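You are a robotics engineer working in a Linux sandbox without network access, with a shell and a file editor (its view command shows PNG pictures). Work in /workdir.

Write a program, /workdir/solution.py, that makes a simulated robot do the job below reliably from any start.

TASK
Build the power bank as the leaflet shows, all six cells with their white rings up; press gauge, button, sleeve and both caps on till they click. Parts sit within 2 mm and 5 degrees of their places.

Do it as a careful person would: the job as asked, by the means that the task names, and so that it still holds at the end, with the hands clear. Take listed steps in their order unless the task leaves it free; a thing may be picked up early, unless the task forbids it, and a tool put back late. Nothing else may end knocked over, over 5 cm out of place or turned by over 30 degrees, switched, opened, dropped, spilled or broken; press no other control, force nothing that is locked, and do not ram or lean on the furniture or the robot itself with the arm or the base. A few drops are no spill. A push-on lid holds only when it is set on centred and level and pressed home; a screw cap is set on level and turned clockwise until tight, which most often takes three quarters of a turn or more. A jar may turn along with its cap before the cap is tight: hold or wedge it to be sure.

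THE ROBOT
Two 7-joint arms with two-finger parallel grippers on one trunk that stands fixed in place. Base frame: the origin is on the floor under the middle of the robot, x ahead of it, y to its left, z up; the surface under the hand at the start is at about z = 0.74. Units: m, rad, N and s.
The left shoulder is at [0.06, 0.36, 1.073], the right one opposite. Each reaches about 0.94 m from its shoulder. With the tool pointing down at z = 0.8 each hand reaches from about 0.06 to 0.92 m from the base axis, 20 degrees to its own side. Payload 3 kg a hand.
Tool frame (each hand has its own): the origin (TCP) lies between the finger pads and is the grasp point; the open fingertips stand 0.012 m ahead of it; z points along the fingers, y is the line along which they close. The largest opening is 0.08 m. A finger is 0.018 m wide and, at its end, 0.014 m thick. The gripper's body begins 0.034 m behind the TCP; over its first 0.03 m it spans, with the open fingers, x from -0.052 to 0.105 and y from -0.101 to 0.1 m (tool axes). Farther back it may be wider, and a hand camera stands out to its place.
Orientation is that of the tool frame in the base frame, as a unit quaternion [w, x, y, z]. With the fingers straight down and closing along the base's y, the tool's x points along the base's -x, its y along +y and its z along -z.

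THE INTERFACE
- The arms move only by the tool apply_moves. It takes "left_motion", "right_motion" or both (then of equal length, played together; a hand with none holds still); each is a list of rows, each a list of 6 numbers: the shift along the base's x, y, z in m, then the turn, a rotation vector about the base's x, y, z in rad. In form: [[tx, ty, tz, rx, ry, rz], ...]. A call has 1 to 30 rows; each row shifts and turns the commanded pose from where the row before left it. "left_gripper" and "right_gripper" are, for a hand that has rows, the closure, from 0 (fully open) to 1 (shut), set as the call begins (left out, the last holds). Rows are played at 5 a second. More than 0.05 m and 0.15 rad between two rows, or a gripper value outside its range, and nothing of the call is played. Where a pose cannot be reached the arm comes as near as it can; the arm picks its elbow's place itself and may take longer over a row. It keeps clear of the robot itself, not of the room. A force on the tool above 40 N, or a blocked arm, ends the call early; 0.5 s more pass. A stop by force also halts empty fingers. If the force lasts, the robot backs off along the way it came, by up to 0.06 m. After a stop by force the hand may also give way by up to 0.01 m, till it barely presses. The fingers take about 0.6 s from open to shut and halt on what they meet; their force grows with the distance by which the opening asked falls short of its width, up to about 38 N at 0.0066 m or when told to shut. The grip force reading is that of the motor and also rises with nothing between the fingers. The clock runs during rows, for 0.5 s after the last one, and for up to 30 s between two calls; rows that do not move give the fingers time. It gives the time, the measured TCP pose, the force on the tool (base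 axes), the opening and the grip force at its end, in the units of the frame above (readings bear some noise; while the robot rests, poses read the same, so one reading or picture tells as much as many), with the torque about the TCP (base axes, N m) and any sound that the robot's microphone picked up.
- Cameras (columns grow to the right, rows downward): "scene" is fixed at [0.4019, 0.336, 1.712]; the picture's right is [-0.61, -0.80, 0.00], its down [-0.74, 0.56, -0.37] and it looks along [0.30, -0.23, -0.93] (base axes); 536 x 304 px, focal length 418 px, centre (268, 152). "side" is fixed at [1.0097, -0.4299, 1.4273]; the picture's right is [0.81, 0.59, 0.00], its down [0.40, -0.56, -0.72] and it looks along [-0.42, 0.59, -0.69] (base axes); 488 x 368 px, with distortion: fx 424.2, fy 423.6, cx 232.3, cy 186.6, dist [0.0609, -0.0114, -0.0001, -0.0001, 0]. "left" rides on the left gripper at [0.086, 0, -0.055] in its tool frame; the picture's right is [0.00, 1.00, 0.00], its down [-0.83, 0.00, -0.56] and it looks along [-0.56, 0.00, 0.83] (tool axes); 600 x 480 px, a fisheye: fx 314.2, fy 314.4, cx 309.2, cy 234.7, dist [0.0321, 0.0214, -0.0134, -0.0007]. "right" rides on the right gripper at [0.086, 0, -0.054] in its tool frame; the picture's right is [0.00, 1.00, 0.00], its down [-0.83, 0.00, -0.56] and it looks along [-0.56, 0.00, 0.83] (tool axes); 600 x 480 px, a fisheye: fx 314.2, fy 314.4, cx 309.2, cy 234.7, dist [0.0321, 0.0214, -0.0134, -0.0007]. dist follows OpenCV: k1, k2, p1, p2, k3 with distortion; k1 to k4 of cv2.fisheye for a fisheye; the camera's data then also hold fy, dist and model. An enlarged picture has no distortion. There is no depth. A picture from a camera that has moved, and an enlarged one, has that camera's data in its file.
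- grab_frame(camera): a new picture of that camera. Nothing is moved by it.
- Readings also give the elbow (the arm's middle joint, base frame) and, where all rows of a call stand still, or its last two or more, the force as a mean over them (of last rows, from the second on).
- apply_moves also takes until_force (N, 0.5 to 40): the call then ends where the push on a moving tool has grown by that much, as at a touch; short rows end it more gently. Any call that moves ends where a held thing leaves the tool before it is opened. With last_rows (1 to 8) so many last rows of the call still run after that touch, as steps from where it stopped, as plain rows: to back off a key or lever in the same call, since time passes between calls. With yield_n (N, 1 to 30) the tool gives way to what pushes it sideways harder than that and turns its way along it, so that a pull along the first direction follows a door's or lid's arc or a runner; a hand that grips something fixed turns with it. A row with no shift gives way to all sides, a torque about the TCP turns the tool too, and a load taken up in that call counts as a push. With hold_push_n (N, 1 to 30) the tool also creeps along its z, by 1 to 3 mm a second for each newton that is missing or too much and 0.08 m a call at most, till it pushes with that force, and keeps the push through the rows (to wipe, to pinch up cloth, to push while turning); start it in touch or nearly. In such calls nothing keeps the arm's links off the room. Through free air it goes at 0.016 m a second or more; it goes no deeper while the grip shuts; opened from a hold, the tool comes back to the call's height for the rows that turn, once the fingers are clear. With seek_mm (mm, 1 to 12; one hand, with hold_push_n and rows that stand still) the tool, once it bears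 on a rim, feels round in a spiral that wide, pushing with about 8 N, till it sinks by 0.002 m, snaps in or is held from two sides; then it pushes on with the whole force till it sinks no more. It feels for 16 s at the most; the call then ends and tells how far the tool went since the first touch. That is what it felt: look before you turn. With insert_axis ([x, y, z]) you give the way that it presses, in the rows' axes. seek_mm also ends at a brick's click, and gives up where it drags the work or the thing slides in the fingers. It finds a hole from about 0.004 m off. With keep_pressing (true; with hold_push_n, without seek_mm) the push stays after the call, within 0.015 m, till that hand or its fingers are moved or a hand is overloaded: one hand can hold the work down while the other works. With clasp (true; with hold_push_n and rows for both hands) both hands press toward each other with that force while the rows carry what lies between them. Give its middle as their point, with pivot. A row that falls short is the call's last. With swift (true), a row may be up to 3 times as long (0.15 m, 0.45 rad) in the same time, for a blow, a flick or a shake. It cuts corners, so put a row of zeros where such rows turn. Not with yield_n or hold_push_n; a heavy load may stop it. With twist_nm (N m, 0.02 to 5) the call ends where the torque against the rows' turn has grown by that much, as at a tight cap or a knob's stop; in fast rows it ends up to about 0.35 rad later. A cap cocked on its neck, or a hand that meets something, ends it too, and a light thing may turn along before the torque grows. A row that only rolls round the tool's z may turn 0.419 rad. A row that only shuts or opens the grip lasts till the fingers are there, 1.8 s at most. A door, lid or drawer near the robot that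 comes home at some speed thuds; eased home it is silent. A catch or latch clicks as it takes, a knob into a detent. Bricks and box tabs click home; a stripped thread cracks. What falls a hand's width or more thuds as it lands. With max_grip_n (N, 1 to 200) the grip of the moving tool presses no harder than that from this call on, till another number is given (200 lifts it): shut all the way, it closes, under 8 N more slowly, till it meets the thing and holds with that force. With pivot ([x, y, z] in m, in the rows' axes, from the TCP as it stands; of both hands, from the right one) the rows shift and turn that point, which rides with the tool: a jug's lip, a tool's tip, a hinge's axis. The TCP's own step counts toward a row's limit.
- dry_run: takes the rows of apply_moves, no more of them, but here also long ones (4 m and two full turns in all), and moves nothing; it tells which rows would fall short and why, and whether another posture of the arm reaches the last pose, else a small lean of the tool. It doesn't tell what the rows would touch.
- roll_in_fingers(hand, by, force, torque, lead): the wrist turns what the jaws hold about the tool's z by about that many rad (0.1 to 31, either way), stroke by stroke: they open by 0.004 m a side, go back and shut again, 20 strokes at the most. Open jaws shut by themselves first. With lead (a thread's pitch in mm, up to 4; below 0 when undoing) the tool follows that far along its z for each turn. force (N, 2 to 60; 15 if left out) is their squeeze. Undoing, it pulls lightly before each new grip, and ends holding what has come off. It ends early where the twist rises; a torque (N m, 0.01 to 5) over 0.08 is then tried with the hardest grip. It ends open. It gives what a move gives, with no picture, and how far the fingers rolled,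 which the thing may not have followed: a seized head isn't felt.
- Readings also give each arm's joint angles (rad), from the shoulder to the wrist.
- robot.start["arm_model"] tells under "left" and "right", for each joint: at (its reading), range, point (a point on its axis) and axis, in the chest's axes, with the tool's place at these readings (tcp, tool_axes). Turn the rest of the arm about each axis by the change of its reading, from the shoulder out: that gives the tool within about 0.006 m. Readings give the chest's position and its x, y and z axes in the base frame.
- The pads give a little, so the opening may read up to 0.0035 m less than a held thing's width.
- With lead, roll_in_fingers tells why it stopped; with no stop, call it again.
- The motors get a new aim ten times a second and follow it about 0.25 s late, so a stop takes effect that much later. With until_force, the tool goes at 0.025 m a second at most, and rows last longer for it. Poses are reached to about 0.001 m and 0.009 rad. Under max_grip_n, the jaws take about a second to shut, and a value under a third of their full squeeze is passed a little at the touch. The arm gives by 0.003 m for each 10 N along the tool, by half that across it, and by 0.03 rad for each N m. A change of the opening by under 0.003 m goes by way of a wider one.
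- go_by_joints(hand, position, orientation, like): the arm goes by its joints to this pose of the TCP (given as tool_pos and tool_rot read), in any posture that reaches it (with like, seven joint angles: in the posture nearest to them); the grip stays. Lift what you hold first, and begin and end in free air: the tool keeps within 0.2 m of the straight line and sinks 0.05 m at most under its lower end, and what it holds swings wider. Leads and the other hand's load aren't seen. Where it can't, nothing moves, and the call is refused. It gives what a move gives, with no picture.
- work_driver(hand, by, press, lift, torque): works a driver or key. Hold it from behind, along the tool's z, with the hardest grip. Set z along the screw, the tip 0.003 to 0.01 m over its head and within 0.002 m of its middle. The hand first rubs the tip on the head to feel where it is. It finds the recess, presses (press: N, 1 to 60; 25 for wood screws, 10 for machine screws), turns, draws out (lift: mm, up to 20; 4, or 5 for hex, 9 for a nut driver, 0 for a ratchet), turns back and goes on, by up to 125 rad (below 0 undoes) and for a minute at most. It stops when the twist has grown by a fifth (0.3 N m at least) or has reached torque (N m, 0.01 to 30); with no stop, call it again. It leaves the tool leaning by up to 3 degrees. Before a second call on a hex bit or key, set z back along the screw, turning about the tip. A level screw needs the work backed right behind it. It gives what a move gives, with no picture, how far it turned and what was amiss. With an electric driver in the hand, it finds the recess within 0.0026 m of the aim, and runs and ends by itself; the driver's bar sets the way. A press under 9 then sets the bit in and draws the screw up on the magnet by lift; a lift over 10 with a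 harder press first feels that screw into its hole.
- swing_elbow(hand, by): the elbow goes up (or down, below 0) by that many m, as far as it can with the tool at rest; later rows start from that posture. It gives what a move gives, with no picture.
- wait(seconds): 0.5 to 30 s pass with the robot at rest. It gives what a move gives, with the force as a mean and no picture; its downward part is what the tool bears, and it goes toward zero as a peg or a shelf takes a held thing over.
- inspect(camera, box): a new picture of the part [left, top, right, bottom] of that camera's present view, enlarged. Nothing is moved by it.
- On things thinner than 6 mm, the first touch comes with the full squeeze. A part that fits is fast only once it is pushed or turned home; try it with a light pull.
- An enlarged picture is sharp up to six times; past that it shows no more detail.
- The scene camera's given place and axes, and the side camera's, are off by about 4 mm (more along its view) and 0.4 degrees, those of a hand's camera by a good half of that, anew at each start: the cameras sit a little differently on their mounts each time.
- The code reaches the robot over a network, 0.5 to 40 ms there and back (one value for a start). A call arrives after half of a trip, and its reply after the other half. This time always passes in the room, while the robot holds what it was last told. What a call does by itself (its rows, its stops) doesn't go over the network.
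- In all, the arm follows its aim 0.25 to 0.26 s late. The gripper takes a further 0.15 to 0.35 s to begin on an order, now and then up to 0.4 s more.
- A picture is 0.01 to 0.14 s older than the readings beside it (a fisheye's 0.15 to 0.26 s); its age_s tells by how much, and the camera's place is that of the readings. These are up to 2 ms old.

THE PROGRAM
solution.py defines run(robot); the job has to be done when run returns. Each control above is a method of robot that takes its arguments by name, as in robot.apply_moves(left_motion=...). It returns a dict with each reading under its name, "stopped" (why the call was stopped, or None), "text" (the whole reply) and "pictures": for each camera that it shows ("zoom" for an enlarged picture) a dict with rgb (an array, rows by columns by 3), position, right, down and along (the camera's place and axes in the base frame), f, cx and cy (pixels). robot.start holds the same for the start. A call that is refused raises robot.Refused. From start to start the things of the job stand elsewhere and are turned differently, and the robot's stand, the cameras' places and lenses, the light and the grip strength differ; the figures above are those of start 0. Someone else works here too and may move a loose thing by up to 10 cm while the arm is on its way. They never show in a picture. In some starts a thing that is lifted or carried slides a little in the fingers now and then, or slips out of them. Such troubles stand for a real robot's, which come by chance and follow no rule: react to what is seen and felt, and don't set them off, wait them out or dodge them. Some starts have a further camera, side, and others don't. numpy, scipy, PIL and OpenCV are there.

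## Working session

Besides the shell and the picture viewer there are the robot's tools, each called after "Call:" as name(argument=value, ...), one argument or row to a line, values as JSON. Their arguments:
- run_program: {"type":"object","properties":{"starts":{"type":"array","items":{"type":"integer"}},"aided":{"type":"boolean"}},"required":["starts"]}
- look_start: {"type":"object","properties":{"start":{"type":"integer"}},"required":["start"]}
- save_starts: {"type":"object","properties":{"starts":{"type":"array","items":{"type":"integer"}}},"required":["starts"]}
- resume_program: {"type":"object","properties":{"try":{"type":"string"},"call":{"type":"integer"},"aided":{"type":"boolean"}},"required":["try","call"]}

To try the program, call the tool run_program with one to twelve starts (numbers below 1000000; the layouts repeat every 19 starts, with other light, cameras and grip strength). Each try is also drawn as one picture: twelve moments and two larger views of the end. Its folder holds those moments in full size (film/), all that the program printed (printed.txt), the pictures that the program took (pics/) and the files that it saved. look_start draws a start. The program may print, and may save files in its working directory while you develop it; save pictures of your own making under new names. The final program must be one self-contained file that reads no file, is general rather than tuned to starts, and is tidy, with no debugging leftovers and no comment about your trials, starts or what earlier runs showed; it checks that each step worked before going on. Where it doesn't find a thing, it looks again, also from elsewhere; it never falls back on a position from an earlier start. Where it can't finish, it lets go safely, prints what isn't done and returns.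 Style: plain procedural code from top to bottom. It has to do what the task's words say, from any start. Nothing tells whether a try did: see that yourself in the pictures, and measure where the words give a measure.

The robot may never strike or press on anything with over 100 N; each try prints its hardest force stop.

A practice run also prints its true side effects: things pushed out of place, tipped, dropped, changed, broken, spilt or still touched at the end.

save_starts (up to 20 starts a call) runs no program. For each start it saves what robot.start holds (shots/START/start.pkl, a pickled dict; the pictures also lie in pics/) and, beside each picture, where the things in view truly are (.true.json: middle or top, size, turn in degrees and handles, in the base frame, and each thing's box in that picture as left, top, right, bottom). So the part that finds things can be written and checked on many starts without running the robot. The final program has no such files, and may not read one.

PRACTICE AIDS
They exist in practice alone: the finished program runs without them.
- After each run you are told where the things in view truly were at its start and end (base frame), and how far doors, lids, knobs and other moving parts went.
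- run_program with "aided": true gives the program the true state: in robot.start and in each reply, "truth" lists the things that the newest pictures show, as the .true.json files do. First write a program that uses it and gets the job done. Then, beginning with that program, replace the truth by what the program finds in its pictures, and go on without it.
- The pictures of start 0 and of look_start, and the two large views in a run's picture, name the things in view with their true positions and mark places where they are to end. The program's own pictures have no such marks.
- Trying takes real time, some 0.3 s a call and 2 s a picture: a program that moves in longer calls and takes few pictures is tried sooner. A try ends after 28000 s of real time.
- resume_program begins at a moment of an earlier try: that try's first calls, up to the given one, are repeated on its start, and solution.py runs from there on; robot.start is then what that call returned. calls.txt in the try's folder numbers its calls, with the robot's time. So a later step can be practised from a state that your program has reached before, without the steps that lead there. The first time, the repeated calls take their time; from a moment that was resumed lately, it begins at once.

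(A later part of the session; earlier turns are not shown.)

Call:
run_program(
  starts=[152,154,165,158,167,168,155,166,170,162,164,161],
  aided=true,
)

```text
start 152: the program ran to its end; ended at 1178 s after 870 calls; force stops 0; side effects: none; picture: runs/039_start152/film.png
truly, at the start (base frame, m): case foot middle [0.766, 0.156, 0.745], turned -105.0 degrees; green contact board middle [0.785, 0.255, 0.755], turned -90.0 degrees; grey cell spacer middle [0.662, 0.203, 0.75], turned 123.0 degrees; red cell spacer middle [0.839, 0.408, 0.753], turned -96.0 degrees; round cell middle [0.836, 0.164, 0.772], turned 121.0 degrees; round cell middle [0.804, 0.336, 0.777], turned 125.0 degrees; round cell middle [0.867, 0.334, 0.769], turned 69.0 degrees; round cell middle [0.678, 0.477, 0.772], turned -52.0 degrees; round cell middle [0.618, 0.431, 0.777], turned 89.0 degrees; round cell middle [0.636, 0.134, 0.772], turned -62.0 degrees; yellow contact board middle [0.625, 0.052, 0.755], turned -90.0 degrees; blue power board middle [0.587, -0.125, 0.751], turned 158.0 degrees; charge gauge middle [0.742, -0.187, 0.745], turned -71.0 degrees; orange button middle [0.687, -0.184, 0.745], turned 44.0 degrees; case sleeve middle [0.816, 0.068, 0.784], turned 4.0 degrees; top cap middle [0.832, -0.111, 0.748], turned 77.0 degrees
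truly, at the end (base frame, m): case foot middle [0.67, -0.086, 0.75], turned -122.0 degrees; green contact board middle [0.67, -0.087, 0.75], turned 59.0 degrees; grey cell spacer middle [0.67, -0.086, 0.756], turned 58.0 degrees; red cell spacer middle [0.671, -0.086, 0.817], turned -122.0 degrees; round cell middle [0.694, -0.088, 0.784], turned -29.0 degrees; round cell middle [0.676, -0.077, 0.784], turned 9.0 degrees; round cell middle [0.647, -0.084, 0.784], turned 61.0 degrees; round cell middle [0.665, -0.095, 0.784], turned 172.0 degrees; round cell middle [0.658, -0.066, 0.784], turned 4.0 degrees; round cell middle [0.683, -0.106, 0.784], turned -139.0 degrees; yellow contact board middle [0.67, -0.086, 0.819], turned -122.0 degrees; blue power board middle [0.67, -0.086, 0.826], turned 58.0 degrees; charge gauge middle [0.67, -0.086, 0.827], turned -122.0 degrees; orange button middle [0.69, -0.098, 0.829], turned -113.0 degrees; case sleeve middle [0.67, -0.086, 0.789], turned 58.0 degrees; top cap middle [0.67, -0.086, 0.829], turned 58.0 degrees
Trouble with the grey: the grey has moved.
The power bank is built.

start 154: the program ran to its end; ended at 1025 s after 769 calls; force stops 0; side effects: none; picture: runs/039_start154/film.png
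truly, at the start (base frame, m): case foot middle [0.779, 0.15, 0.745], turned -85.0 degrees; green contact board middle [0.785, 0.255, 0.755], turned -90.0 degrees; grey cell spacer middle [0.785, 0.332, 0.751], turned -90.0 degrees; red cell spacer middle [0.771, 0.42, 0.753], turned -137.0 degrees; round cell middle [0.693, 0.125, 0.772], turned -117.0 degrees; round cell middle [0.616, 0.478, 0.772], turned 15.0 degrees; round cell middle [0.87, 0.287, 0.77], turned -89.0 degrees; round cell middle [0.583, 0.226, 0.777], turned -101.0 degrees; round cell middle [0.795, 0.492, 0.772], turned 33.0 degrees; round cell middle [0.655, 0.334, 0.777], turned -95.0 degrees; yellow contact board middle [0.635, 0.045, 0.755], turned -90.0 degrees; blue power board middle [0.717, 0.229, 0.751], turned -1.0 degrees; charge gauge middle [0.838, -0.106, 0.75], turned 170.0 degrees; orange button middle [0.566, -0.016, 0.745], turned 91.0 degrees; case sleeve middle [0.734, -0.015, 0.785], turned -32.0 degrees; top cap middle [0.704, -0.201, 0.744], turned -78.0 degrees
truly, at the end (base frame, m): case foot middle [0.645, -0.093, 0.75], turned -17.0 degrees; green contact board middle [0.645, -0.093, 0.75], turned 163.0 degrees; grey cell spacer middle [0.645, -0.093, 0.756], turned 163.0 degrees; red cell spacer middle [0.645, -0.093, 0.817], turned 162.0 degrees; round cell middle [0.655, -0.096, 0.784], turned -116.0 degrees; round cell middle [0.629, -0.11, 0.784], turned -108.0 degrees; round cell middle [0.635, -0.09, 0.784], turned -64.0 degrees; round cell middle [0.641, -0.07, 0.784], turned 170.0 degrees; round cell middle [0.649, -0.116, 0.784], turned -30.0 degrees; round cell middle [0.661, -0.076, 0.784], turned -60.0 degrees; yellow contact board middle [0.645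, -0.092, 0.819], turned 162.0 degrees; blue power board middle [0.645, -0.093, 0.826], turned -17.0 degrees; charge gauge middle [0.645, -0.093, 0.826], turned 163.0 degrees; orange button middle [0.638, -0.115, 0.829], turned 163.0 degrees; case sleeve middle [0.645, -0.093, 0.789], turned -18.0 degrees; top cap middle [0.645, -0.093, 0.829], turned -18.0 degrees
The power bank is built.

start 165: the program ran to its end; ended at 1103 s after 819 calls; force stops 0; side effects: none; picture: runs/039_start165/film.png
truly, at the start (base frame, m): case foot middle [0.784, 0.164, 0.745], turned 78.0 degrees; green contact board middle [0.785, 0.255, 0.755], turned -90.0 degrees; grey cell spacer middle [0.628, 0.146, 0.746], turned 157.0 degrees; red cell spacer middle [0.626, 0.493, 0.748], turned -58.0 degrees; round cell middle [0.562, 0.227, 0.772], turned -21.0 degrees; round cell middle [0.701, 0.44, 0.777], turned 11.0 degrees; round cell middle [0.696, 0.132, 0.772], turned -12.0 degrees; round cell middle [0.867, 0.282, 0.769], turned -12.0 degrees; round cell middle [0.834, 0.351, 0.777], turned 10.0 degrees; round cell middle [0.778, 0.307, 0.777], turned -116.0 degrees; yellow contact board middle [0.635, 0.045, 0.755], turned -90.0 degrees; blue power board middle [0.679, -0.076, 0.756], turned 179.0 degrees; charge gauge middle [0.569, -0.138, 0.748], turned 179.0 degrees; orange button middle [0.564, 0.043, 0.745], turned 133.0 degrees; case sleeve middle [0.829, 0.011, 0.785], turned -176.0 degrees; top cap middle [0.727, 0.062, 0.749], turned -180.0 degrees
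truly, at the end (base frame, m): case foot middle [0.778, 0.153, 0.745], turned 75.0 degrees; green contact board middle [0.778, 0.153, 0.745], turned -104.0 degrees; grey cell spacer middle [0.778, 0.153, 0.751], turned -105.0 degrees; red cell spacer middle [0.778, 0.153, 0.812], turned -105.0 degrees; round cell middle [0.78, 0.164, 0.779], turned 64.0 degrees; round cell middle [0.795, 0.138, 0.779], turned -14.0 degrees; round cell middle [0.755, 0.148, 0.779], turned -13.0 degrees; round cell middle [0.8, 0.158, 0.779], turned -5.0 degrees; round cell middle [0.76, 0.168, 0.779], turned -52.0 degrees; round cell middle [0.775, 0.143, 0.779], turned 152.0 degrees; yellow contact board middle [0.777, 0.154, 0.814], turned -105.0 degrees; blue power board middle [0.777, 0.153, 0.821], turned 75.0 degrees; charge gauge middle [0.777, 0.153, 0.822], turned -104.0 degrees; orange button middle [0.799, 0.147, 0.825], turned 149.0 degrees; case sleeve middle [0.778, 0.153, 0.784], turned 75.0 degrees; top cap middle [0.778, 0.153, 0.824], turned 75.0 degrees
Trouble with the cell: the cell swings in the fingers.
The power bank is built.

start 158: the program ran to its end; ended at 1333 s after 955 calls; force stops 1, the hardest at 40 N; side effects: none; picture: runs/039_start158/film.png
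truly, at the start (base frame, m): case foot middle [0.758, 0.145, 0.745], turned -113.0 degrees; green contact board middle [0.785, 0.255, 0.755], turned -90.0 degrees; grey cell spacer middle [0.785, 0.332, 0.751], turned -90.0 degrees; red cell spacer middle [0.807, 0.436, 0.753], turned 77.0 degrees; round cell middle [0.553, 0.367, 0.772], turned -81.0 degrees; round cell middle [0.683, 0.503, 0.772], turned -15.0 degrees; round cell middle [0.615, 0.168, 0.772], turned -178.0 degrees; round cell middle [0.683, 0.119, 0.772], turned -121.0 degrees; round cell middle [0.715, 0.485, 0.749], turned 174.0 degrees; round cell middle [0.723, 0.345, 0.777], turned 140.0 degrees; yellow contact board middle [0.635, 0.045, 0.755], turned -90.0 degrees; blue power board middle [0.635, 0.033, 0.761], turned 18.0 degrees; charge gauge middle [0.856, -0.005, 0.746], turned 66.0 degrees; orange button middle [0.571, -0.076, 0.745], turned -115.0 degrees; case sleeve middle [0.862, -0.16, 0.783], turned 76.0 degrees; top cap middle [0.759, -0.04, 0.749], turned -141.0 degrees
truly, at the end (base frame, m): case foot middle [0.678, -0.094, 0.75], turned -120.0 degrees; green contact board middle [0.678, -0.094, 0.75], turned -120.0 degrees; grey cell spacer middle [0.678, -0.094, 0.756], turned 60.0 degrees; red cell spacer middle [0.678, -0.095, 0.817], turned 60.0 degrees; round cell middle [0.673, -0.104, 0.784], turned 159.0 degrees; round cell middle [0.665, -0.075, 0.784], turned -62.0 degrees; round cell middle [0.702, -0.096, 0.784], turned 101.0 degrees; round cell middle [0.655, -0.093, 0.784], turned -90.0 degrees; round cell middle [0.691, -0.114, 0.784], turned -131.0 degrees; round cell middle [0.683, -0.085, 0.784], turned 26.0 degrees; yellow contact board middle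 [0.678, -0.095, 0.819], turned -120.0 degrees; blue power board middle [0.679, -0.094, 0.826], turned 60.0 degrees; charge gauge middle [0.679, -0.094, 0.827], turned -120.0 degrees; orange button middle [0.699, -0.106, 0.829], turned -176.0 degrees; case sleeve middle [0.678, -0.094, 0.789], turned 60.0 degrees; top cap middle [0.678, -0.094, 0.829], turned 60.0 degrees
Trouble with the blue: the blue has moved.
The power bank is built.

start 167: the program ran to its end; ended at 1324 s after 981 calls; force stops 0; side effects: none; picture: runs/039_start167/film.png
truly, at the start (base frame, m): case foot middle [0.634, 0.142, 0.745], turned 11.0 degrees; green contact board middle [0.785, 0.255, 0.755], turned -90.0 degrees; grey cell spacer middle [0.734, 0.502, 0.746], turned -153.0 degrees; red cell spacer middle [0.834, 0.436, 0.753], turned 76.0 degrees; round cell middle [0.709, 0.184, 0.749], turned -148.0 degrees; round cell middle [0.57, 0.345, 0.772], turned 151.0 degrees; round cell middle [0.712, 0.391, 0.777], turned 92.0 degrees; round cell middle [0.902, 0.441, 0.772], turned 125.0 degrees; round cell middle [0.586, 0.225, 0.777], turned -96.0 degrees; round cell middle [0.78, 0.17, 0.772], turned -26.0 degrees; yellow contact board middle [0.635, 0.045, 0.755], turned -90.0 degrees; blue power board middle [0.672, 0.125, 0.754], turned -90.0 degrees; charge gauge middle [0.766, -0.178, 0.745], turned -141.0 degrees; orange button middle [0.689, -0.1, 0.75], turned 10.0 degrees; case sleeve middle [0.799, 0.075, 0.785], turned 179.0 degrees; top cap middle [0.677, -0.203, 0.744], turned -98.0 degrees
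truly, at the end (base frame, m): case foot middle [0.644, 0.159, 0.745], turned 74.0 degrees; green contact board middle [0.644, 0.159, 0.745], turned -106.0 degrees; grey cell spacer middle [0.644, 0.159, 0.751], turned -106.0 degrees; red cell spacer middle [0.645, 0.159, 0.812], turned 74.0 degrees; round cell middle [0.668, 0.163, 0.779], turned 176.0 degrees; round cell middle [0.662, 0.143, 0.779], turned 141.0 degrees; round cell middle [0.622, 0.155, 0.779], turned 78.0 degrees; round cell middle [0.627, 0.175, 0.779], turned 8.0 degrees; round cell middle [0.642, 0.149, 0.779], turned 168.0 degrees; round cell middle [0.648, 0.169, 0.779], turned -114.0 degrees; yellow contact board middle [0.645, 0.159, 0.814], turned -106.0 degrees; blue power board middle [0.645, 0.159, 0.821], turned -106.0 degrees; charge gauge middle [0.645, 0.159, 0.822], turned -106.0 degrees; orange button middle [0.622, 0.165, 0.825], turned -26.0 degrees; case sleeve middle [0.644, 0.159, 0.784], turned -106.0 degrees; top cap middle [0.644, 0.159, 0.824], turned -106.0 degrees
Trouble with the cell: the cell is not between the fingers.
Trouble with the cell: the cell is not between the fingers.
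The power bank is built.

start 168: the program ran to its end; ended at 1219 s after 830 calls; force stops 1, the hardest at 40 N; side effects: none; picture: runs/039_start168/film.png
truly, at the start (base frame, m): case foot middle [0.803, 0.163, 0.745], turned 69.0 degrees; green contact board middle [0.785, 0.255, 0.755], turned -90.0 degrees; grey cell spacer middle [0.744, 0.508, 0.746], turned -170.0 degrees; red cell spacer middle [0.921, 0.437, 0.748], turned 150.0 degrees; round cell middle [0.71, 0.33, 0.777], turned -21.0 degrees; round cell middle [0.624, 0.362, 0.777], turned -29.0 degrees; round cell middle [0.873, 0.376, 0.749], turned 109.0 degrees; round cell middle [0.829, 0.31, 0.777], turned -16.0 degrees; round cell middle [0.727, 0.389, 0.777], turned 104.0 degrees; round cell middle [0.664, 0.237, 0.777], turned 146.0 degrees; yellow contact board middle [0.635, 0.045, 0.755], turned -90.0 degrees; blue power board middle [0.75, 0.068, 0.757], turned -88.0 degrees; charge gauge middle [0.722, -0.199, 0.745], turned 87.0 degrees; orange button middle [0.562, 0.028, 0.745], turned 146.0 degrees; case sleeve middle [0.666, 0.159, 0.78], turned 80.0 degrees; top cap middle [0.739, 0.025, 0.749], turned -144.0 degrees
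truly, at the end (base frame, m): case foot middle [0.681, -0.097, 0.75], turned 60.0 degrees; green contact board middle [0.681, -0.097, 0.75], turned 61.0 degrees; grey cell spacer middle [0.681, -0.097, 0.756], turned 61.0 degrees; red cell spacer middle [0.681, -0.097, 0.817], turned -119.0 degrees; round cell middle [0.676, -0.106, 0.784], turned -134.0 degrees; round cell middle [0.686, -0.088, 0.784], turned -147.0 degrees; round cell middle [0.657, -0.096, 0.784], turned 103.0 degrees; round cell middle [0.694, -0.117, 0.784], turned -89.0 degrees; round cell middle [0.668, -0.078, 0.784], turned 67.0 degrees; round cell middle [0.704, -0.098, 0.784], turned 134.0 degrees; yellow contact board middle [0.681, -0.097, 0.819], turned -119.0 degrees; blue power board middle [0.681, -0.097, 0.826], turned 61.0 degrees; charge gauge middle [0.681, -0.097, 0.827], turned 61.0 degrees; orange button middle [0.701, -0.108, 0.829], turned 118.0 degrees; case sleeve middle [0.681, -0.097, 0.789], turned 60.0 degrees; top cap middle [0.681, -0.097, 0.829], turned 60.0 degrees
The power bank is built.

start 155: the program ran to its end; ended at 1265 s after 910 calls; force stops 0; side effects: none; picture: runs/039_start155/film.png
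truly, at the start (base frame, m): case foot middle [0.797, 0.149, 0.745], turned -100.0 degrees; green contact board middle [0.785, 0.255, 0.755], turned -90.0 degrees; grey cell spacer middle [0.762, 0.465, 0.749], turned -174.0 degrees; red cell spacer middle [0.585, 0.481, 0.751], turned -146.0 degrees; round cell middle [0.684, 0.154, 0.772], turned -135.0 degrees; round cell middle [0.557, 0.239, 0.772], turned 45.0 degrees; round cell middle [0.883, 0.452, 0.772], turned -125.0 degrees; round cell middle [0.606, 0.198, 0.772], turned -43.0 degrees; round cell middle [0.553, 0.34, 0.772], turned -92.0 degrees; round cell middle [0.707, 0.495, 0.772], turned -25.0 degrees; yellow contact board middle [0.635, 0.045, 0.755], turned -90.0 degrees; blue power board middle [0.788, -0.124, 0.76], turned 125.0 degrees; charge gauge middle [0.724, -0.155, 0.748], turned 47.0 degrees; orange button middle [0.55, -0.044, 0.745], turned 123.0 degrees; case sleeve middle [0.612, 0.128, 0.78], turned 176.0 degrees; top cap middle [0.62, -0.111, 0.749], turned 125.0 degrees
truly, at the end (base frame, m): case foot middle [0.734, -0.049, 0.75], turned 61.0 degrees; green contact board middle [0.734, -0.05, 0.75], turned -120.0 degrees; grey cell spacer middle [0.734, -0.049, 0.756], turned 61.0 degrees; red cell spacer middle [0.734, -0.049, 0.817], turned -119.0 degrees; round cell middle [0.721, -0.029, 0.784], turned -152.0 degrees; round cell middle [0.739, -0.04, 0.784], turned -63.0 degrees; round cell middle [0.71, -0.048, 0.784], turned -136.0 degrees; round cell middle [0.757, -0.05, 0.784], turned 165.0 degrees; round cell middle [0.728, -0.058, 0.784], turned 142.0 degrees; round cell middle [0.747, -0.069, 0.784], turned 16.0 degrees; yellow contact board middle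 [0.734, -0.049, 0.819], turned -119.0 degrees; blue power board middle [0.734, -0.049, 0.826], turned 60.0 degrees; charge gauge middle [0.734, -0.049, 0.827], turned 60.0 degrees; orange button middle [0.754, -0.061, 0.829], turned 62.0 degrees; case sleeve middle [0.734, -0.049, 0.789], turned -119.0 degrees; top cap middle [0.734, -0.049, 0.829], turned 61.0 degrees
Trouble with the foot: the foot swings in the fingers.
Trouble with the foot: the foot is not where it was.
The power bank is built.

start 166: the program ran to its end; ended at 1316 s after 979 calls; force stops 0; side effects: none; picture: runs/039_start166/film.png
truly, at the start (base frame, m): case foot middle [0.746, 0.221, 0.745], turned -86.0 degrees; green contact board middle [0.785, 0.305, 0.755], turned -90.0 degrees; grey cell spacer middle [0.605, 0.533, 0.748], turned -137.0 degrees; red cell spacer middle [0.578, 0.315, 0.753], turned -3.0 degrees; round cell middle [0.617, 0.18, 0.772], turned -168.0 degrees; round cell middle [0.695, 0.403, 0.777], turned 85.0 degrees; round cell middle [0.754, 0.526, 0.772], turned -15.0 degrees; round cell middle [0.806, 0.554, 0.772], turned -179.0 degrees; round cell middle [0.819, 0.408, 0.777], turned -49.0 degrees; round cell middle [0.822, 0.175, 0.772], turned -9.0 degrees; yellow contact board middle [0.635, 0.095, 0.755], turned -90.0 degrees; blue power board middle [0.808, -0.038, 0.758], turned -131.0 degrees; charge gauge middle [0.77, 0.145, 0.748], turned -87.0 degrees; case sleeve middle [0.803, 0.059, 0.785], turned 103.0 degrees; top cap middle [0.824, -0.124, 0.746], turned 66.0 degrees; dust cap middle [0.636, -0.09, 0.753], turned 66.0 degrees
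truly, at the end (base frame, m): case foot middle [0.709, -0.036, 0.75], turned -90.0 degrees; green contact board middle [0.709, -0.036, 0.75], turned -90.0 degrees; grey cell spacer middle [0.709, -0.037, 0.756], turned -90.0 degrees; red cell spacer middle [0.709, -0.037, 0.817], turned -90.0 degrees; round cell middle [0.688, -0.047, 0.784], turned -146.0 degrees; round cell middle [0.709, -0.027, 0.784], turned -11.0 degrees; round cell middle [0.709, -0.047, 0.784], turned -117.0 degrees; round cell middle [0.689, -0.026, 0.784], turned 124.0 degrees; round cell middle [0.73, -0.047, 0.784], turned -58.0 degrees; round cell middle [0.73, -0.026, 0.784], turned -123.0 degrees; yellow contact board middle [0.709, -0.037, 0.819], turned -90.0 degrees; blue power board middle [0.71, -0.037, 0.826], turned 90.0 degrees; charge gauge middle [0.71, -0.037, 0.826], turned 90.0 degrees; orange button middle [0.733, -0.037, 0.829], turned 7.0 degrees; case sleeve middle [0.709, -0.036, 0.789], turned 90.0 degrees; top cap middle [0.709, -0.036, 0.829], turned 90.0 degrees
Trouble with the grey: the grey is not between the fingers.
Trouble with the button: the button was not found.
Trouble with the button: the button has moved.
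Trouble with the dust cap: the dust cap is not between the fingers.
The power bank is built.

start 170: the program ran to its end; ended at 1053 s after 806 calls; force stops 0; side effects: none; picture: runs/039_start170/film.png
truly, at the start (base frame, m): case foot middle [0.773, 0.153, 0.745], turned -111.0 degrees; green contact board middle [0.785, 0.255, 0.755], turned -90.0 degrees; grey cell spacer middle [0.743, 0.33, 0.751], turned -24.0 degrees; red cell spacer middle [0.826, 0.44, 0.753], turned -108.0 degrees; round cell middle [0.562, 0.258, 0.772], turned 128.0 degrees; round cell middle [0.62, 0.133, 0.772], turned -61.0 degrees; round cell middle [0.716, 0.483, 0.772], turned -161.0 degrees; round cell middle [0.635, 0.222, 0.777], turned -122.0 degrees; round cell middle [0.643, 0.263, 0.777], turned -5.0 degrees; round cell middle [0.703, 0.43, 0.777], turned 36.0 degrees; yellow contact board middle [0.647, 0.039, 0.755], turned -93.0 degrees; blue power board middle [0.624, -0.093, 0.751], turned 136.0 degrees; charge gauge middle [0.555, 0.016, 0.745], turned -175.0 degrees; orange button middle [0.686, 0.138, 0.745], turned -93.0 degrees; case sleeve middle [0.75, -0.162, 0.785], turned -179.0 degrees; top cap middle [0.736, 0.002, 0.749], turned -129.0 degrees
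truly, at the end (base frame, m): case foot middle [0.778, 0.143, 0.745], turned -119.0 degrees; green contact board middle [0.777, 0.143, 0.745], turned -119.0 degrees; grey cell spacer middle [0.777, 0.143, 0.751], turned -119.0 degrees; red cell spacer middle [0.777, 0.143, 0.812], turned -119.0 degrees; round cell middle [0.754, 0.143, 0.779], turned 113.0 degrees; round cell middle [0.782, 0.151, 0.779], turned 19.0 degrees; round cell middle [0.791, 0.124, 0.779], turned 164.0 degrees; round cell middle [0.764, 0.161, 0.779], turned 143.0 degrees; round cell middle [0.8, 0.142, 0.779], turned 29.0 degrees; round cell middle [0.772, 0.133, 0.779], turned 91.0 degrees; yellow contact board middle [0.778, 0.142, 0.814], turned -119.0 degrees; blue power board middle [0.778, 0.143, 0.821], turned 61.0 degrees; charge gauge middle [0.778, 0.143, 0.821], turned -119.0 degrees; orange button middle [0.798, 0.132, 0.824], turned -140.0 degrees; case sleeve middle [0.778, 0.143, 0.784], turned 62.0 degrees; top cap middle [0.778, 0.143, 0.824], turned 61.0 degrees
The power bank is built.

start 162: the program ran to its end; ended at 960 s after 718 calls; force stops 0; side effects: none; picture: runs/039_start162/film.png
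truly, at the start (base frame, m): case foot middle [0.782, 0.205, 0.745], turned -18.0 degrees; green contact board middle [0.785, 0.305, 0.755], turned -90.0 degrees; grey cell spacer middle [0.823, 0.386, 0.751], turned -2.0 degrees; red cell spacer middle [0.688, 0.551, 0.748], turned -113.0 degrees; round cell middle [0.944, 0.486, 0.772], turned 178.0 degrees; round cell middle [0.622, 0.505, 0.772], turned -130.0 degrees; round cell middle [0.571, 0.52, 0.772], turned 135.0 degrees; round cell middle [0.627, 0.188, 0.772], turned 128.0 degrees; round cell middle [0.583, 0.428, 0.777], turned -19.0 degrees; round cell middle [0.642, 0.289, 0.777], turned 163.0 degrees; yellow contact board middle [0.635, 0.095, 0.755], turned -90.0 degrees; blue power board middle [0.604, -0.131, 0.749], turned -50.0 degrees; charge gauge middle [0.691, 0.198, 0.745], turned 81.0 degrees; orange button middle [0.648, -0.119, 0.745], turned 113.0 degrees; case sleeve middle [0.804, 0.062, 0.785], turned 50.0 degrees; top cap middle [0.73, -0.128, 0.746], turned 9.0 degrees
truly, at the end (base frame, m): case foot middle [0.681, -0.036, 0.75], turned -150.0 degrees; green contact board middle [0.682, -0.036, 0.75], turned -150.0 degrees; grey cell spacer middle [0.681, -0.036, 0.756], turned 30.0 degrees; red cell spacer middle [0.681, -0.036, 0.817], turned -150.0 degrees; round cell middle [0.7, -0.049, 0.784], turned 142.0 degrees; round cell middle [0.672, -0.04, 0.784], turned -117.0 degrees; round cell middle [0.682, -0.059, 0.784], turned 50.0 degrees; round cell middle [0.679, -0.012, 0.784], turned 45.0 degrees; round cell middle [0.661, -0.023, 0.784], turned -86.0 degrees; round cell middle [0.69, -0.031, 0.784], turned -161.0 degrees; yellow contact board middle [0.68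, -0.036, 0.819], turned 30.0 degrees; blue power board middle [0.681, -0.036, 0.826], turned -151.0 degrees; charge gauge middle [0.681, -0.036, 0.827], turned 29.0 degrees; orange button middle [0.67, -0.015, 0.829], turned 134.0 degrees; case sleeve middle [0.681, -0.036, 0.789], turned 30.0 degrees; top cap middle [0.681, -0.036, 0.829], turned -150.0 degrees
The power bank is built.

start 164: the program ran to its end; ended at 1071 s after 772 calls; force stops 0; side effects: none; picture: runs/039_start164/film.png
truly, at the start (base frame, m): case foot middle [0.778, 0.15, 0.745], turned -103.0 degrees; green contact board middle [0.785, 0.255, 0.755], turned -90.0 degrees; grey cell spacer middle [0.8, 0.504, 0.746], turned 82.0 degrees; red cell spacer middle [0.577, 0.466, 0.751], turned -35.0 degrees; round cell middle [0.647, 0.231, 0.777], turned 57.0 degrees; round cell middle [0.862, 0.45, 0.772], turned 7.0 degrees; round cell middle [0.851, 0.343, 0.772], turned 0.0 degrees; round cell middle [0.718, 0.241, 0.777], turned -139.0 degrees; round cell middle [0.554, 0.319, 0.772], turned 55.0 degrees; round cell middle [0.767, 0.311, 0.777], turned -149.0 degrees; yellow contact board middle [0.635, 0.045, 0.755], turned -90.0 degrees; blue power board middle [0.702, -0.04, 0.751], turned 139.0 degrees; charge gauge middle [0.784, -0.091, 0.75], turned -132.0 degrees; orange button middle [0.568, 0.037, 0.745], turned 38.0 degrees; case sleeve middle [0.609, 0.136, 0.78], turned -128.0 degrees; top cap middle [0.659, -0.207, 0.744], turned -51.0 degrees
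truly, at the end (base frame, m): case foot middle [0.632, -0.096, 0.75], turned -121.0 degrees; green contact board middle [0.631, -0.096, 0.75], turned 59.0 degrees; grey cell spacer middle [0.632, -0.096, 0.756], turned 59.0 degrees; red cell spacer middle [0.631, -0.096, 0.817], turned -121.0 degrees; round cell middle [0.655, -0.098, 0.784], turned 78.0 degrees; round cell middle [0.619, -0.076, 0.784], turned -71.0 degrees; round cell middle [0.644, -0.116, 0.784], turned -34.0 degrees; round cell middle [0.637, -0.087, 0.784], turned 115.0 degrees; round cell middle [0.608, -0.094, 0.784], turned 35.0 degrees; round cell middle [0.626, -0.105, 0.784], turned 92.0 degrees; yellow contact board middle [0.632, -0.096, 0.819], turned -121.0 degrees; blue power board middle [0.631, -0.096, 0.826], turned -121.0 degrees; charge gauge middle [0.631, -0.096, 0.826], turned 59.0 degrees; orange button middle [0.612, -0.085, 0.829], turned -53.0 degrees; case sleeve middle [0.632, -0.096, 0.789], turned -121.0 degrees; top cap middle [0.632, -0.096, 0.829], turned -121.0 degrees
The power bank is built.

start 161: the program ran to its end; ended at 1474 s after 1111 calls; force stops 0; side effects: none; picture: runs/039_start161/film.png
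truly, at the start (base frame, m): case foot middle [0.78, 0.176, 0.745], turned -103.0 degrees; green contact board middle [0.79, 0.27, 0.755], turned -92.0 degrees; grey cell spacer middle [0.773, 0.327, 0.751], turned 86.0 degrees; red cell spacer middle [0.853, 0.431, 0.753], turned -152.0 degrees; round cell middle [0.673, 0.182, 0.772], turned 94.0 degrees; round cell middle [0.552, 0.349, 0.772], turned -22.0 degrees; round cell middle [0.779, 0.424, 0.777], turned 79.0 degrees; round cell middle [0.675, 0.134, 0.772], turned -129.0 degrees; round cell middle [0.713, 0.5, 0.772], turned 6.0 degrees; round cell middle [0.601, 0.186, 0.772], turned 75.0 degrees; yellow contact board middle [0.635, 0.045, 0.755], turned -90.0 degrees; blue power board middle [0.577, -0.163, 0.749], turned 50.0 degrees; charge gauge middle [0.884, -0.116, 0.745], turned 49.0 degrees; orange button middle [0.699, 0.001, 0.75], turned -45.0 degrees; case sleeve middle [0.734, -0.089, 0.785], turned -134.0 degrees; top cap middle [0.754, 0.069, 0.749], turned -2.0 degrees
truly, at the end (base frame, m): case foot middle [0.783, 0.169, 0.745], turned 44.0 degrees; green contact board middle [0.782, 0.169, 0.745], turned 44.0 degrees; grey cell spacer middle [0.782, 0.169, 0.751], turned 44.0 degrees; red cell spacer middle [0.782, 0.169, 0.812], turned -136.0 degrees; round cell middle [0.775, 0.192, 0.779], turned 30.0 degrees; round cell middle [0.789, 0.146, 0.779], turned -69.0 degrees; round cell middle [0.76, 0.177, 0.779], turned 34.0 degrees; round cell middle [0.804, 0.161, 0.779], turned -108.0 degrees; round cell middle [0.79, 0.176, 0.779], turned 47.0 degrees; round cell middle [0.775, 0.162, 0.779], turned 137.0 degrees; yellow contact board middle [0.782, 0.169, 0.814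], turned 44.0 degrees; blue power board middle [0.783, 0.17, 0.821], turned 44.0 degrees; charge gauge middle [0.783, 0.17, 0.821], turned 44.0 degrees; orange button middle [0.799, 0.153, 0.824], turned 21.0 degrees; case sleeve middle [0.783, 0.169, 0.784], turned 44.0 degrees; top cap middle [0.783, 0.169, 0.824], turned 43.0 degrees
Trouble with the cell: the cell is not between the fingers.
Trouble with the yellow: the yellow is not between the fingers.
Trouble with the button: the sleeve is not between the fingers.
Trouble with the sleeve: the sleeve is not between the fingers.
The power bank is built.
```

View /workdir/runs/039_start161/film.png

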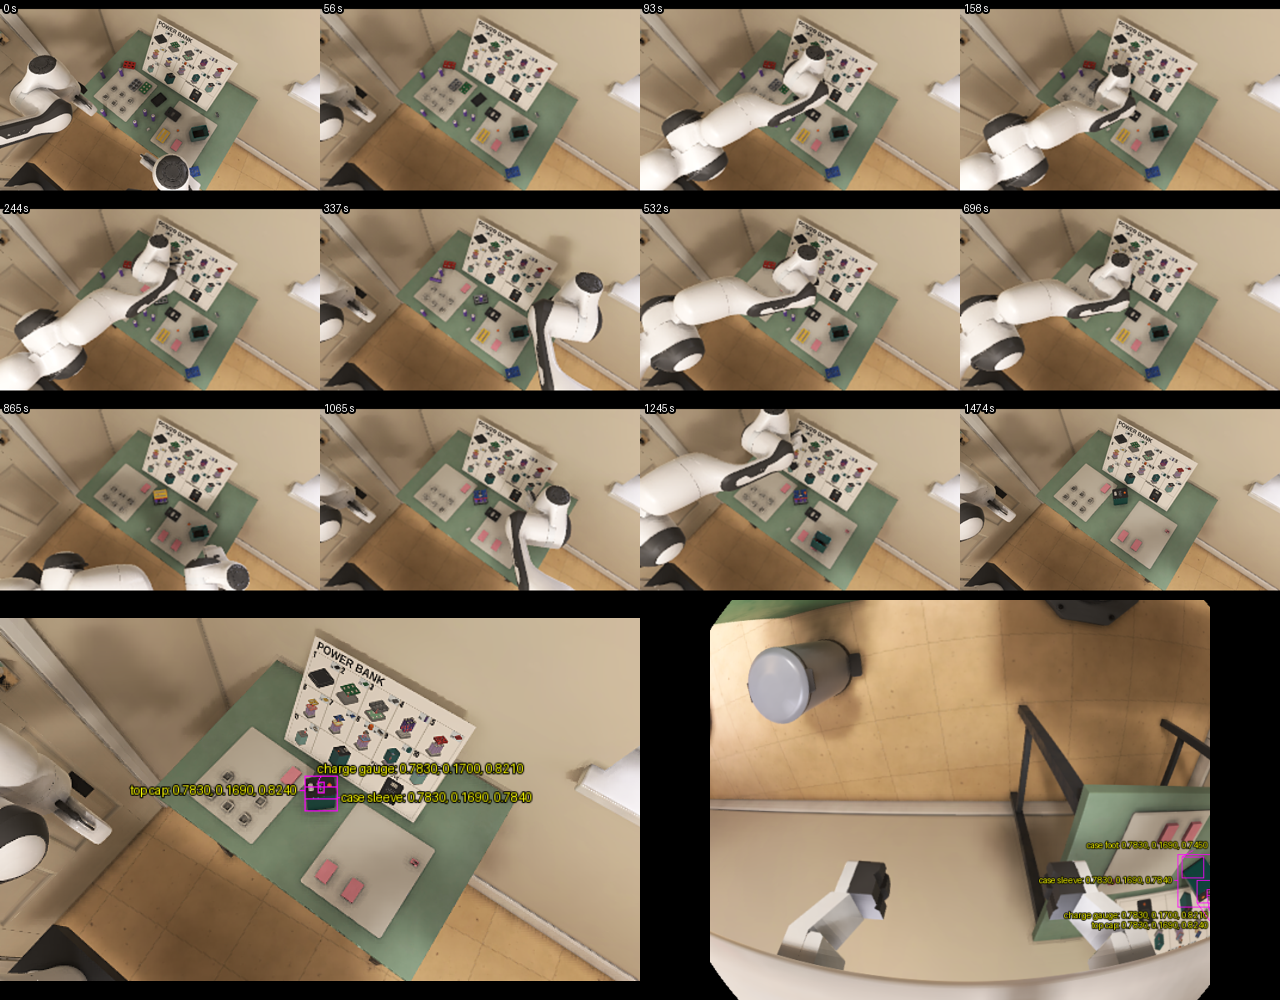

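```bash
cd /workdir; for r in runs/039_*; do echo "== $r"; grep -E "TROUBLE in|thud|>> Trouble" $r/log.txt | grep -v "^ *[0-9]* *[0-9.]*   *TROUBLE" | cut -c1-130; done; grep -E "PLAN|heard: thud" runs/039_start161/log.txt | awk '$1>560' | cut -c1-170
```

```text
== runs/039_start152
 171  214.9 >> Trouble with the grey: the grey has moved.
== runs/039_start154
== runs/039_start155
  71   91.3 >> Trouble with the foot: the foot swings in the fingers.
  81  112.2 >> Trouble with the foot: the foot is not where it was.
== runs/039_start158
 528  708.7 >> Trouble with the blue: the blue has moved.
== runs/039_start161
 271  320.4 >> Trouble with the cell: the cell is not between the fingers.
 574  730.8 >> Trouble with the yellow: the yellow is not between the fingers.
 784 1010.4 >> Trouble with the button: the sleeve is not between the fingers.
 928 1202.3 >> Trouble with the sleeve: the sleeve is not between the fingers.
== runs/039_start162
== runs/039_start164
== runs/039_start165
 215  267.7 >> Trouble with the cell: the cell swings in the fingers.
== runs/039_start166
 130  164.2 >> Trouble with the grey: the grey is not between the fingers.
 597  799.5 >> Trouble with the button: the button was not found.
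 671  896.2 >> Trouble with the button: the button has moved.
 889 1198.0 >> Trouble with the dust cap: the dust cap is not between the fingers.
== runs/039_start167
 322  403.6 >> Trouble with the cell: the cell is not between the fingers.
 518  680.8 >> Trouble with the cell: the cell is not between the fingers.
== runs/039_start168
== runs/039_start170
 562  715.5 PLAN yellow : yellow left seat cost 0.4 from (635.50 44.68 754.01) yaw 90.14 tilt 0.01 to (783.96 168.29 813.80) yaw 44.05 tilt 0.19 w 43 m 0.006 tool (635.50
 617  777.2 PLAN yellow : yellow left seat cost 2.5 from (670.07 86.02 746.45) yaw 89.17 tilt 12.33 to (784.69 168.94 813.80) yaw -136.25 tilt 0.19 w 64 m 0.003 tool (670
 625  795.4 PLAN yellow : yellow left stage cost 2.7 from (669.02 86.27 745.12) yaw 89.14 tilt 12.41 to (620.36 -92.14 750.73) yaw -135.00 tilt 15.00 w 64 m 0.006 tool (6
 643  822.5 PLAN yellow : yellow left seat cost 0.4 from (620.40 -93.92 744.98) yaw -135.00 tilt 0.00 to (785.15 169.05 813.80) yaw -135.98 tilt 0.19 w 43 m 0.006 tool (6
 648  827.8 PLAN yellow : yellow left seat cost 0.4 from (620.76 -93.80 744.99) yaw -134.85 tilt 0.00 to (785.15 169.05 813.80) yaw -135.98 tilt 0.19 w 43 m 0.006 tool (6
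 673  859.5 PLAN blue : blue left seat cost -0.2 from (577.55 -162.58 741.58) yaw 49.57 tilt 7.32 to (784.14 168.77 814.80) yaw 43.46 tilt 0.30 w 15 m 0.006 tool (558.60 
 679  865.2 PLAN blue : blue left seat cost -0.2 from (577.38 -162.58 742.73) yaw 49.79 tilt 7.48 to (784.22 168.89 814.81) yaw 43.57 tilt 0.29 w 15 m 0.006 tool (558.29 
 706  899.3 NO PLAN gauge 0.4s
 709  908.6 PLAN gauge : gauge right stage cost 5.0 from (884.57 -116.02 740.12) yaw 48.90 tilt 0.23 to (597.75 144.75 740.00) yaw 0.00 tilt 0.00 w 12 m 0.006 tool (880.3
 728  935.2 PLAN gauge : gauge left seat cost 1.1 from (597.65 145.58 740.00) yaw -0.00 tilt 0.00 to (783.07 168.78 816.31) yaw 43.17 tilt 0.22 w 26 m 0.003 tool (597.65 
 736  948.2 PLAN gauge : gauge left seat cost 0.9 from (597.74 145.72 740.09) yaw 0.68 tilt 0.38 to (783.35 168.25 816.31) yaw 43.03 tilt 0.25 w 26 m 0.003 tool (597.73 1
 764  980.0 PLAN button : sleeve right stage cost 0.8 from (734.25 -89.45 744.98) yaw 46.09 tilt 0.00 to (608.25 -105.75 744.97) yaw 180.00 tilt 0.00 w 52 m 0.006 tool (7
 769  992.3 PLAN button : sleeve right stage cost 0.6 from (734.68 -89.12 744.97) yaw 46.19 tilt 0.00 to (608.25 -105.75 744.97) yaw 180.00 tilt 0.00 w 52 m 0.006 tool (7
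 824 1053.8 PLAN button : sleeve right stage cost 0.8 from (727.11 -90.55 744.97) yaw 55.35 tilt 0.00 to (608.25 -105.75 744.96) yaw 180.00 tilt 0.00 w 52 m 0.006 tool (7
 828 1064.5 PLAN button : sleeve right stage cost 0.6 from (727.14 -90.38 744.97) yaw 55.44 tilt 0.01 to (608.25 -105.75 744.96) yaw 180.00 tilt 0.00 w 52 m 0.006 tool (7
 846 1091.3 PLAN button : button left stage cost 2.5 from (763.79 -28.15 750.06) yaw -22.46 tilt 90.00 to (696.49 10.40 747.20) yaw 60.00 tilt 28.00 w 10 m 0.006 tool (75
 855 1109.0 PLAN button : button left stage cost 2.3 from (762.38 -28.70 752.37) yaw -27.15 tilt 94.70 to (695.25 10.74 747.20) yaw 90.00 tilt 28.00 w 10 m 0.006 tool (75
 876 1140.7 PLAN button : button left seat cost 0.1 from (695.00 7.74 745.01) yaw 90.00 tilt 0.00 to (800.33 152.49 819.49) yaw -46.31 tilt 0.32 w 10 m 0.006 tool (695.00
 884 1152.4 PLAN button : button left seat cost 0.1 from (694.80 8.72 744.81) yaw 89.64 tilt 0.00 to (799.12 151.84 819.50) yaw 133.52 tilt 0.34 w 10 m 0.006 tool (694.80
 911 1183.8 PLAN sleeve : sleeve left seat cost -0.1 from (607.76 -106.22 744.96) yaw 180.00 tilt 0.00 to (784.22 168.80 744.22) yaw -136.50 tilt 0.42 w 52 m 0.006 tool (
 917 1189.2 PLAN sleeve : sleeve left seat cost -0.1 from (606.73 -106.47 744.97) yaw -179.55 tilt 0.00 to (784.26 168.70 744.21) yaw -136.52 tilt 0.42 w 52 m 0.006 tool 
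 971 1250.3 PLAN sleeve : sleeve left seat cost -0.0 from (643.14 -41.88 749.52) yaw 4.54 tilt 10.26 to (784.87 168.89 744.22) yaw 44.13 tilt 0.41 w 52 m 0.006 tool (657.
 978 1264.7 PLAN sleeve : sleeve left seat cost -0.1 from (641.88 -44.11 749.27) yaw 4.80 tilt 10.07 to (784.27 168.66 744.22) yaw 43.48 tilt 0.41 w 52 m 0.006 tool (655.
1008 1302.7 PLAN top cap : top cap left seat cost 3.3 from (754.56 69.13 744.74) yaw -1.35 tilt 1.86 to (783.39 168.26 820.40) yaw 44.12 tilt 0.44 w 52 m 0.006 tool (754.
1020 1333.0 PLAN top cap : top cap left seat cost 3.3 from (754.85 69.39 745.47) yaw -1.39 tilt 0.72 to (783.98 170.44 820.39) yaw 44.08 tilt 0.45 w 52 m 0.006 tool (754.
1059 1403.8 PLAN dust cap : dust cap left seat cost -0.1 from (619.78 124.06 740.01) yaw 157.40 tilt 0.00 to (767.52 186.40 821.73) yaw -136.88 tilt 0.24 w 12 m 0.006 too
1067 1413.5 PLAN dust cap : dust cap left seat cost -0.1 from (618.47 124.97 740.00) yaw 157.50 tilt 0.00 to (766.63 185.58 821.73) yaw -136.25 tilt 0.25 w 12 m 0.006 too
```

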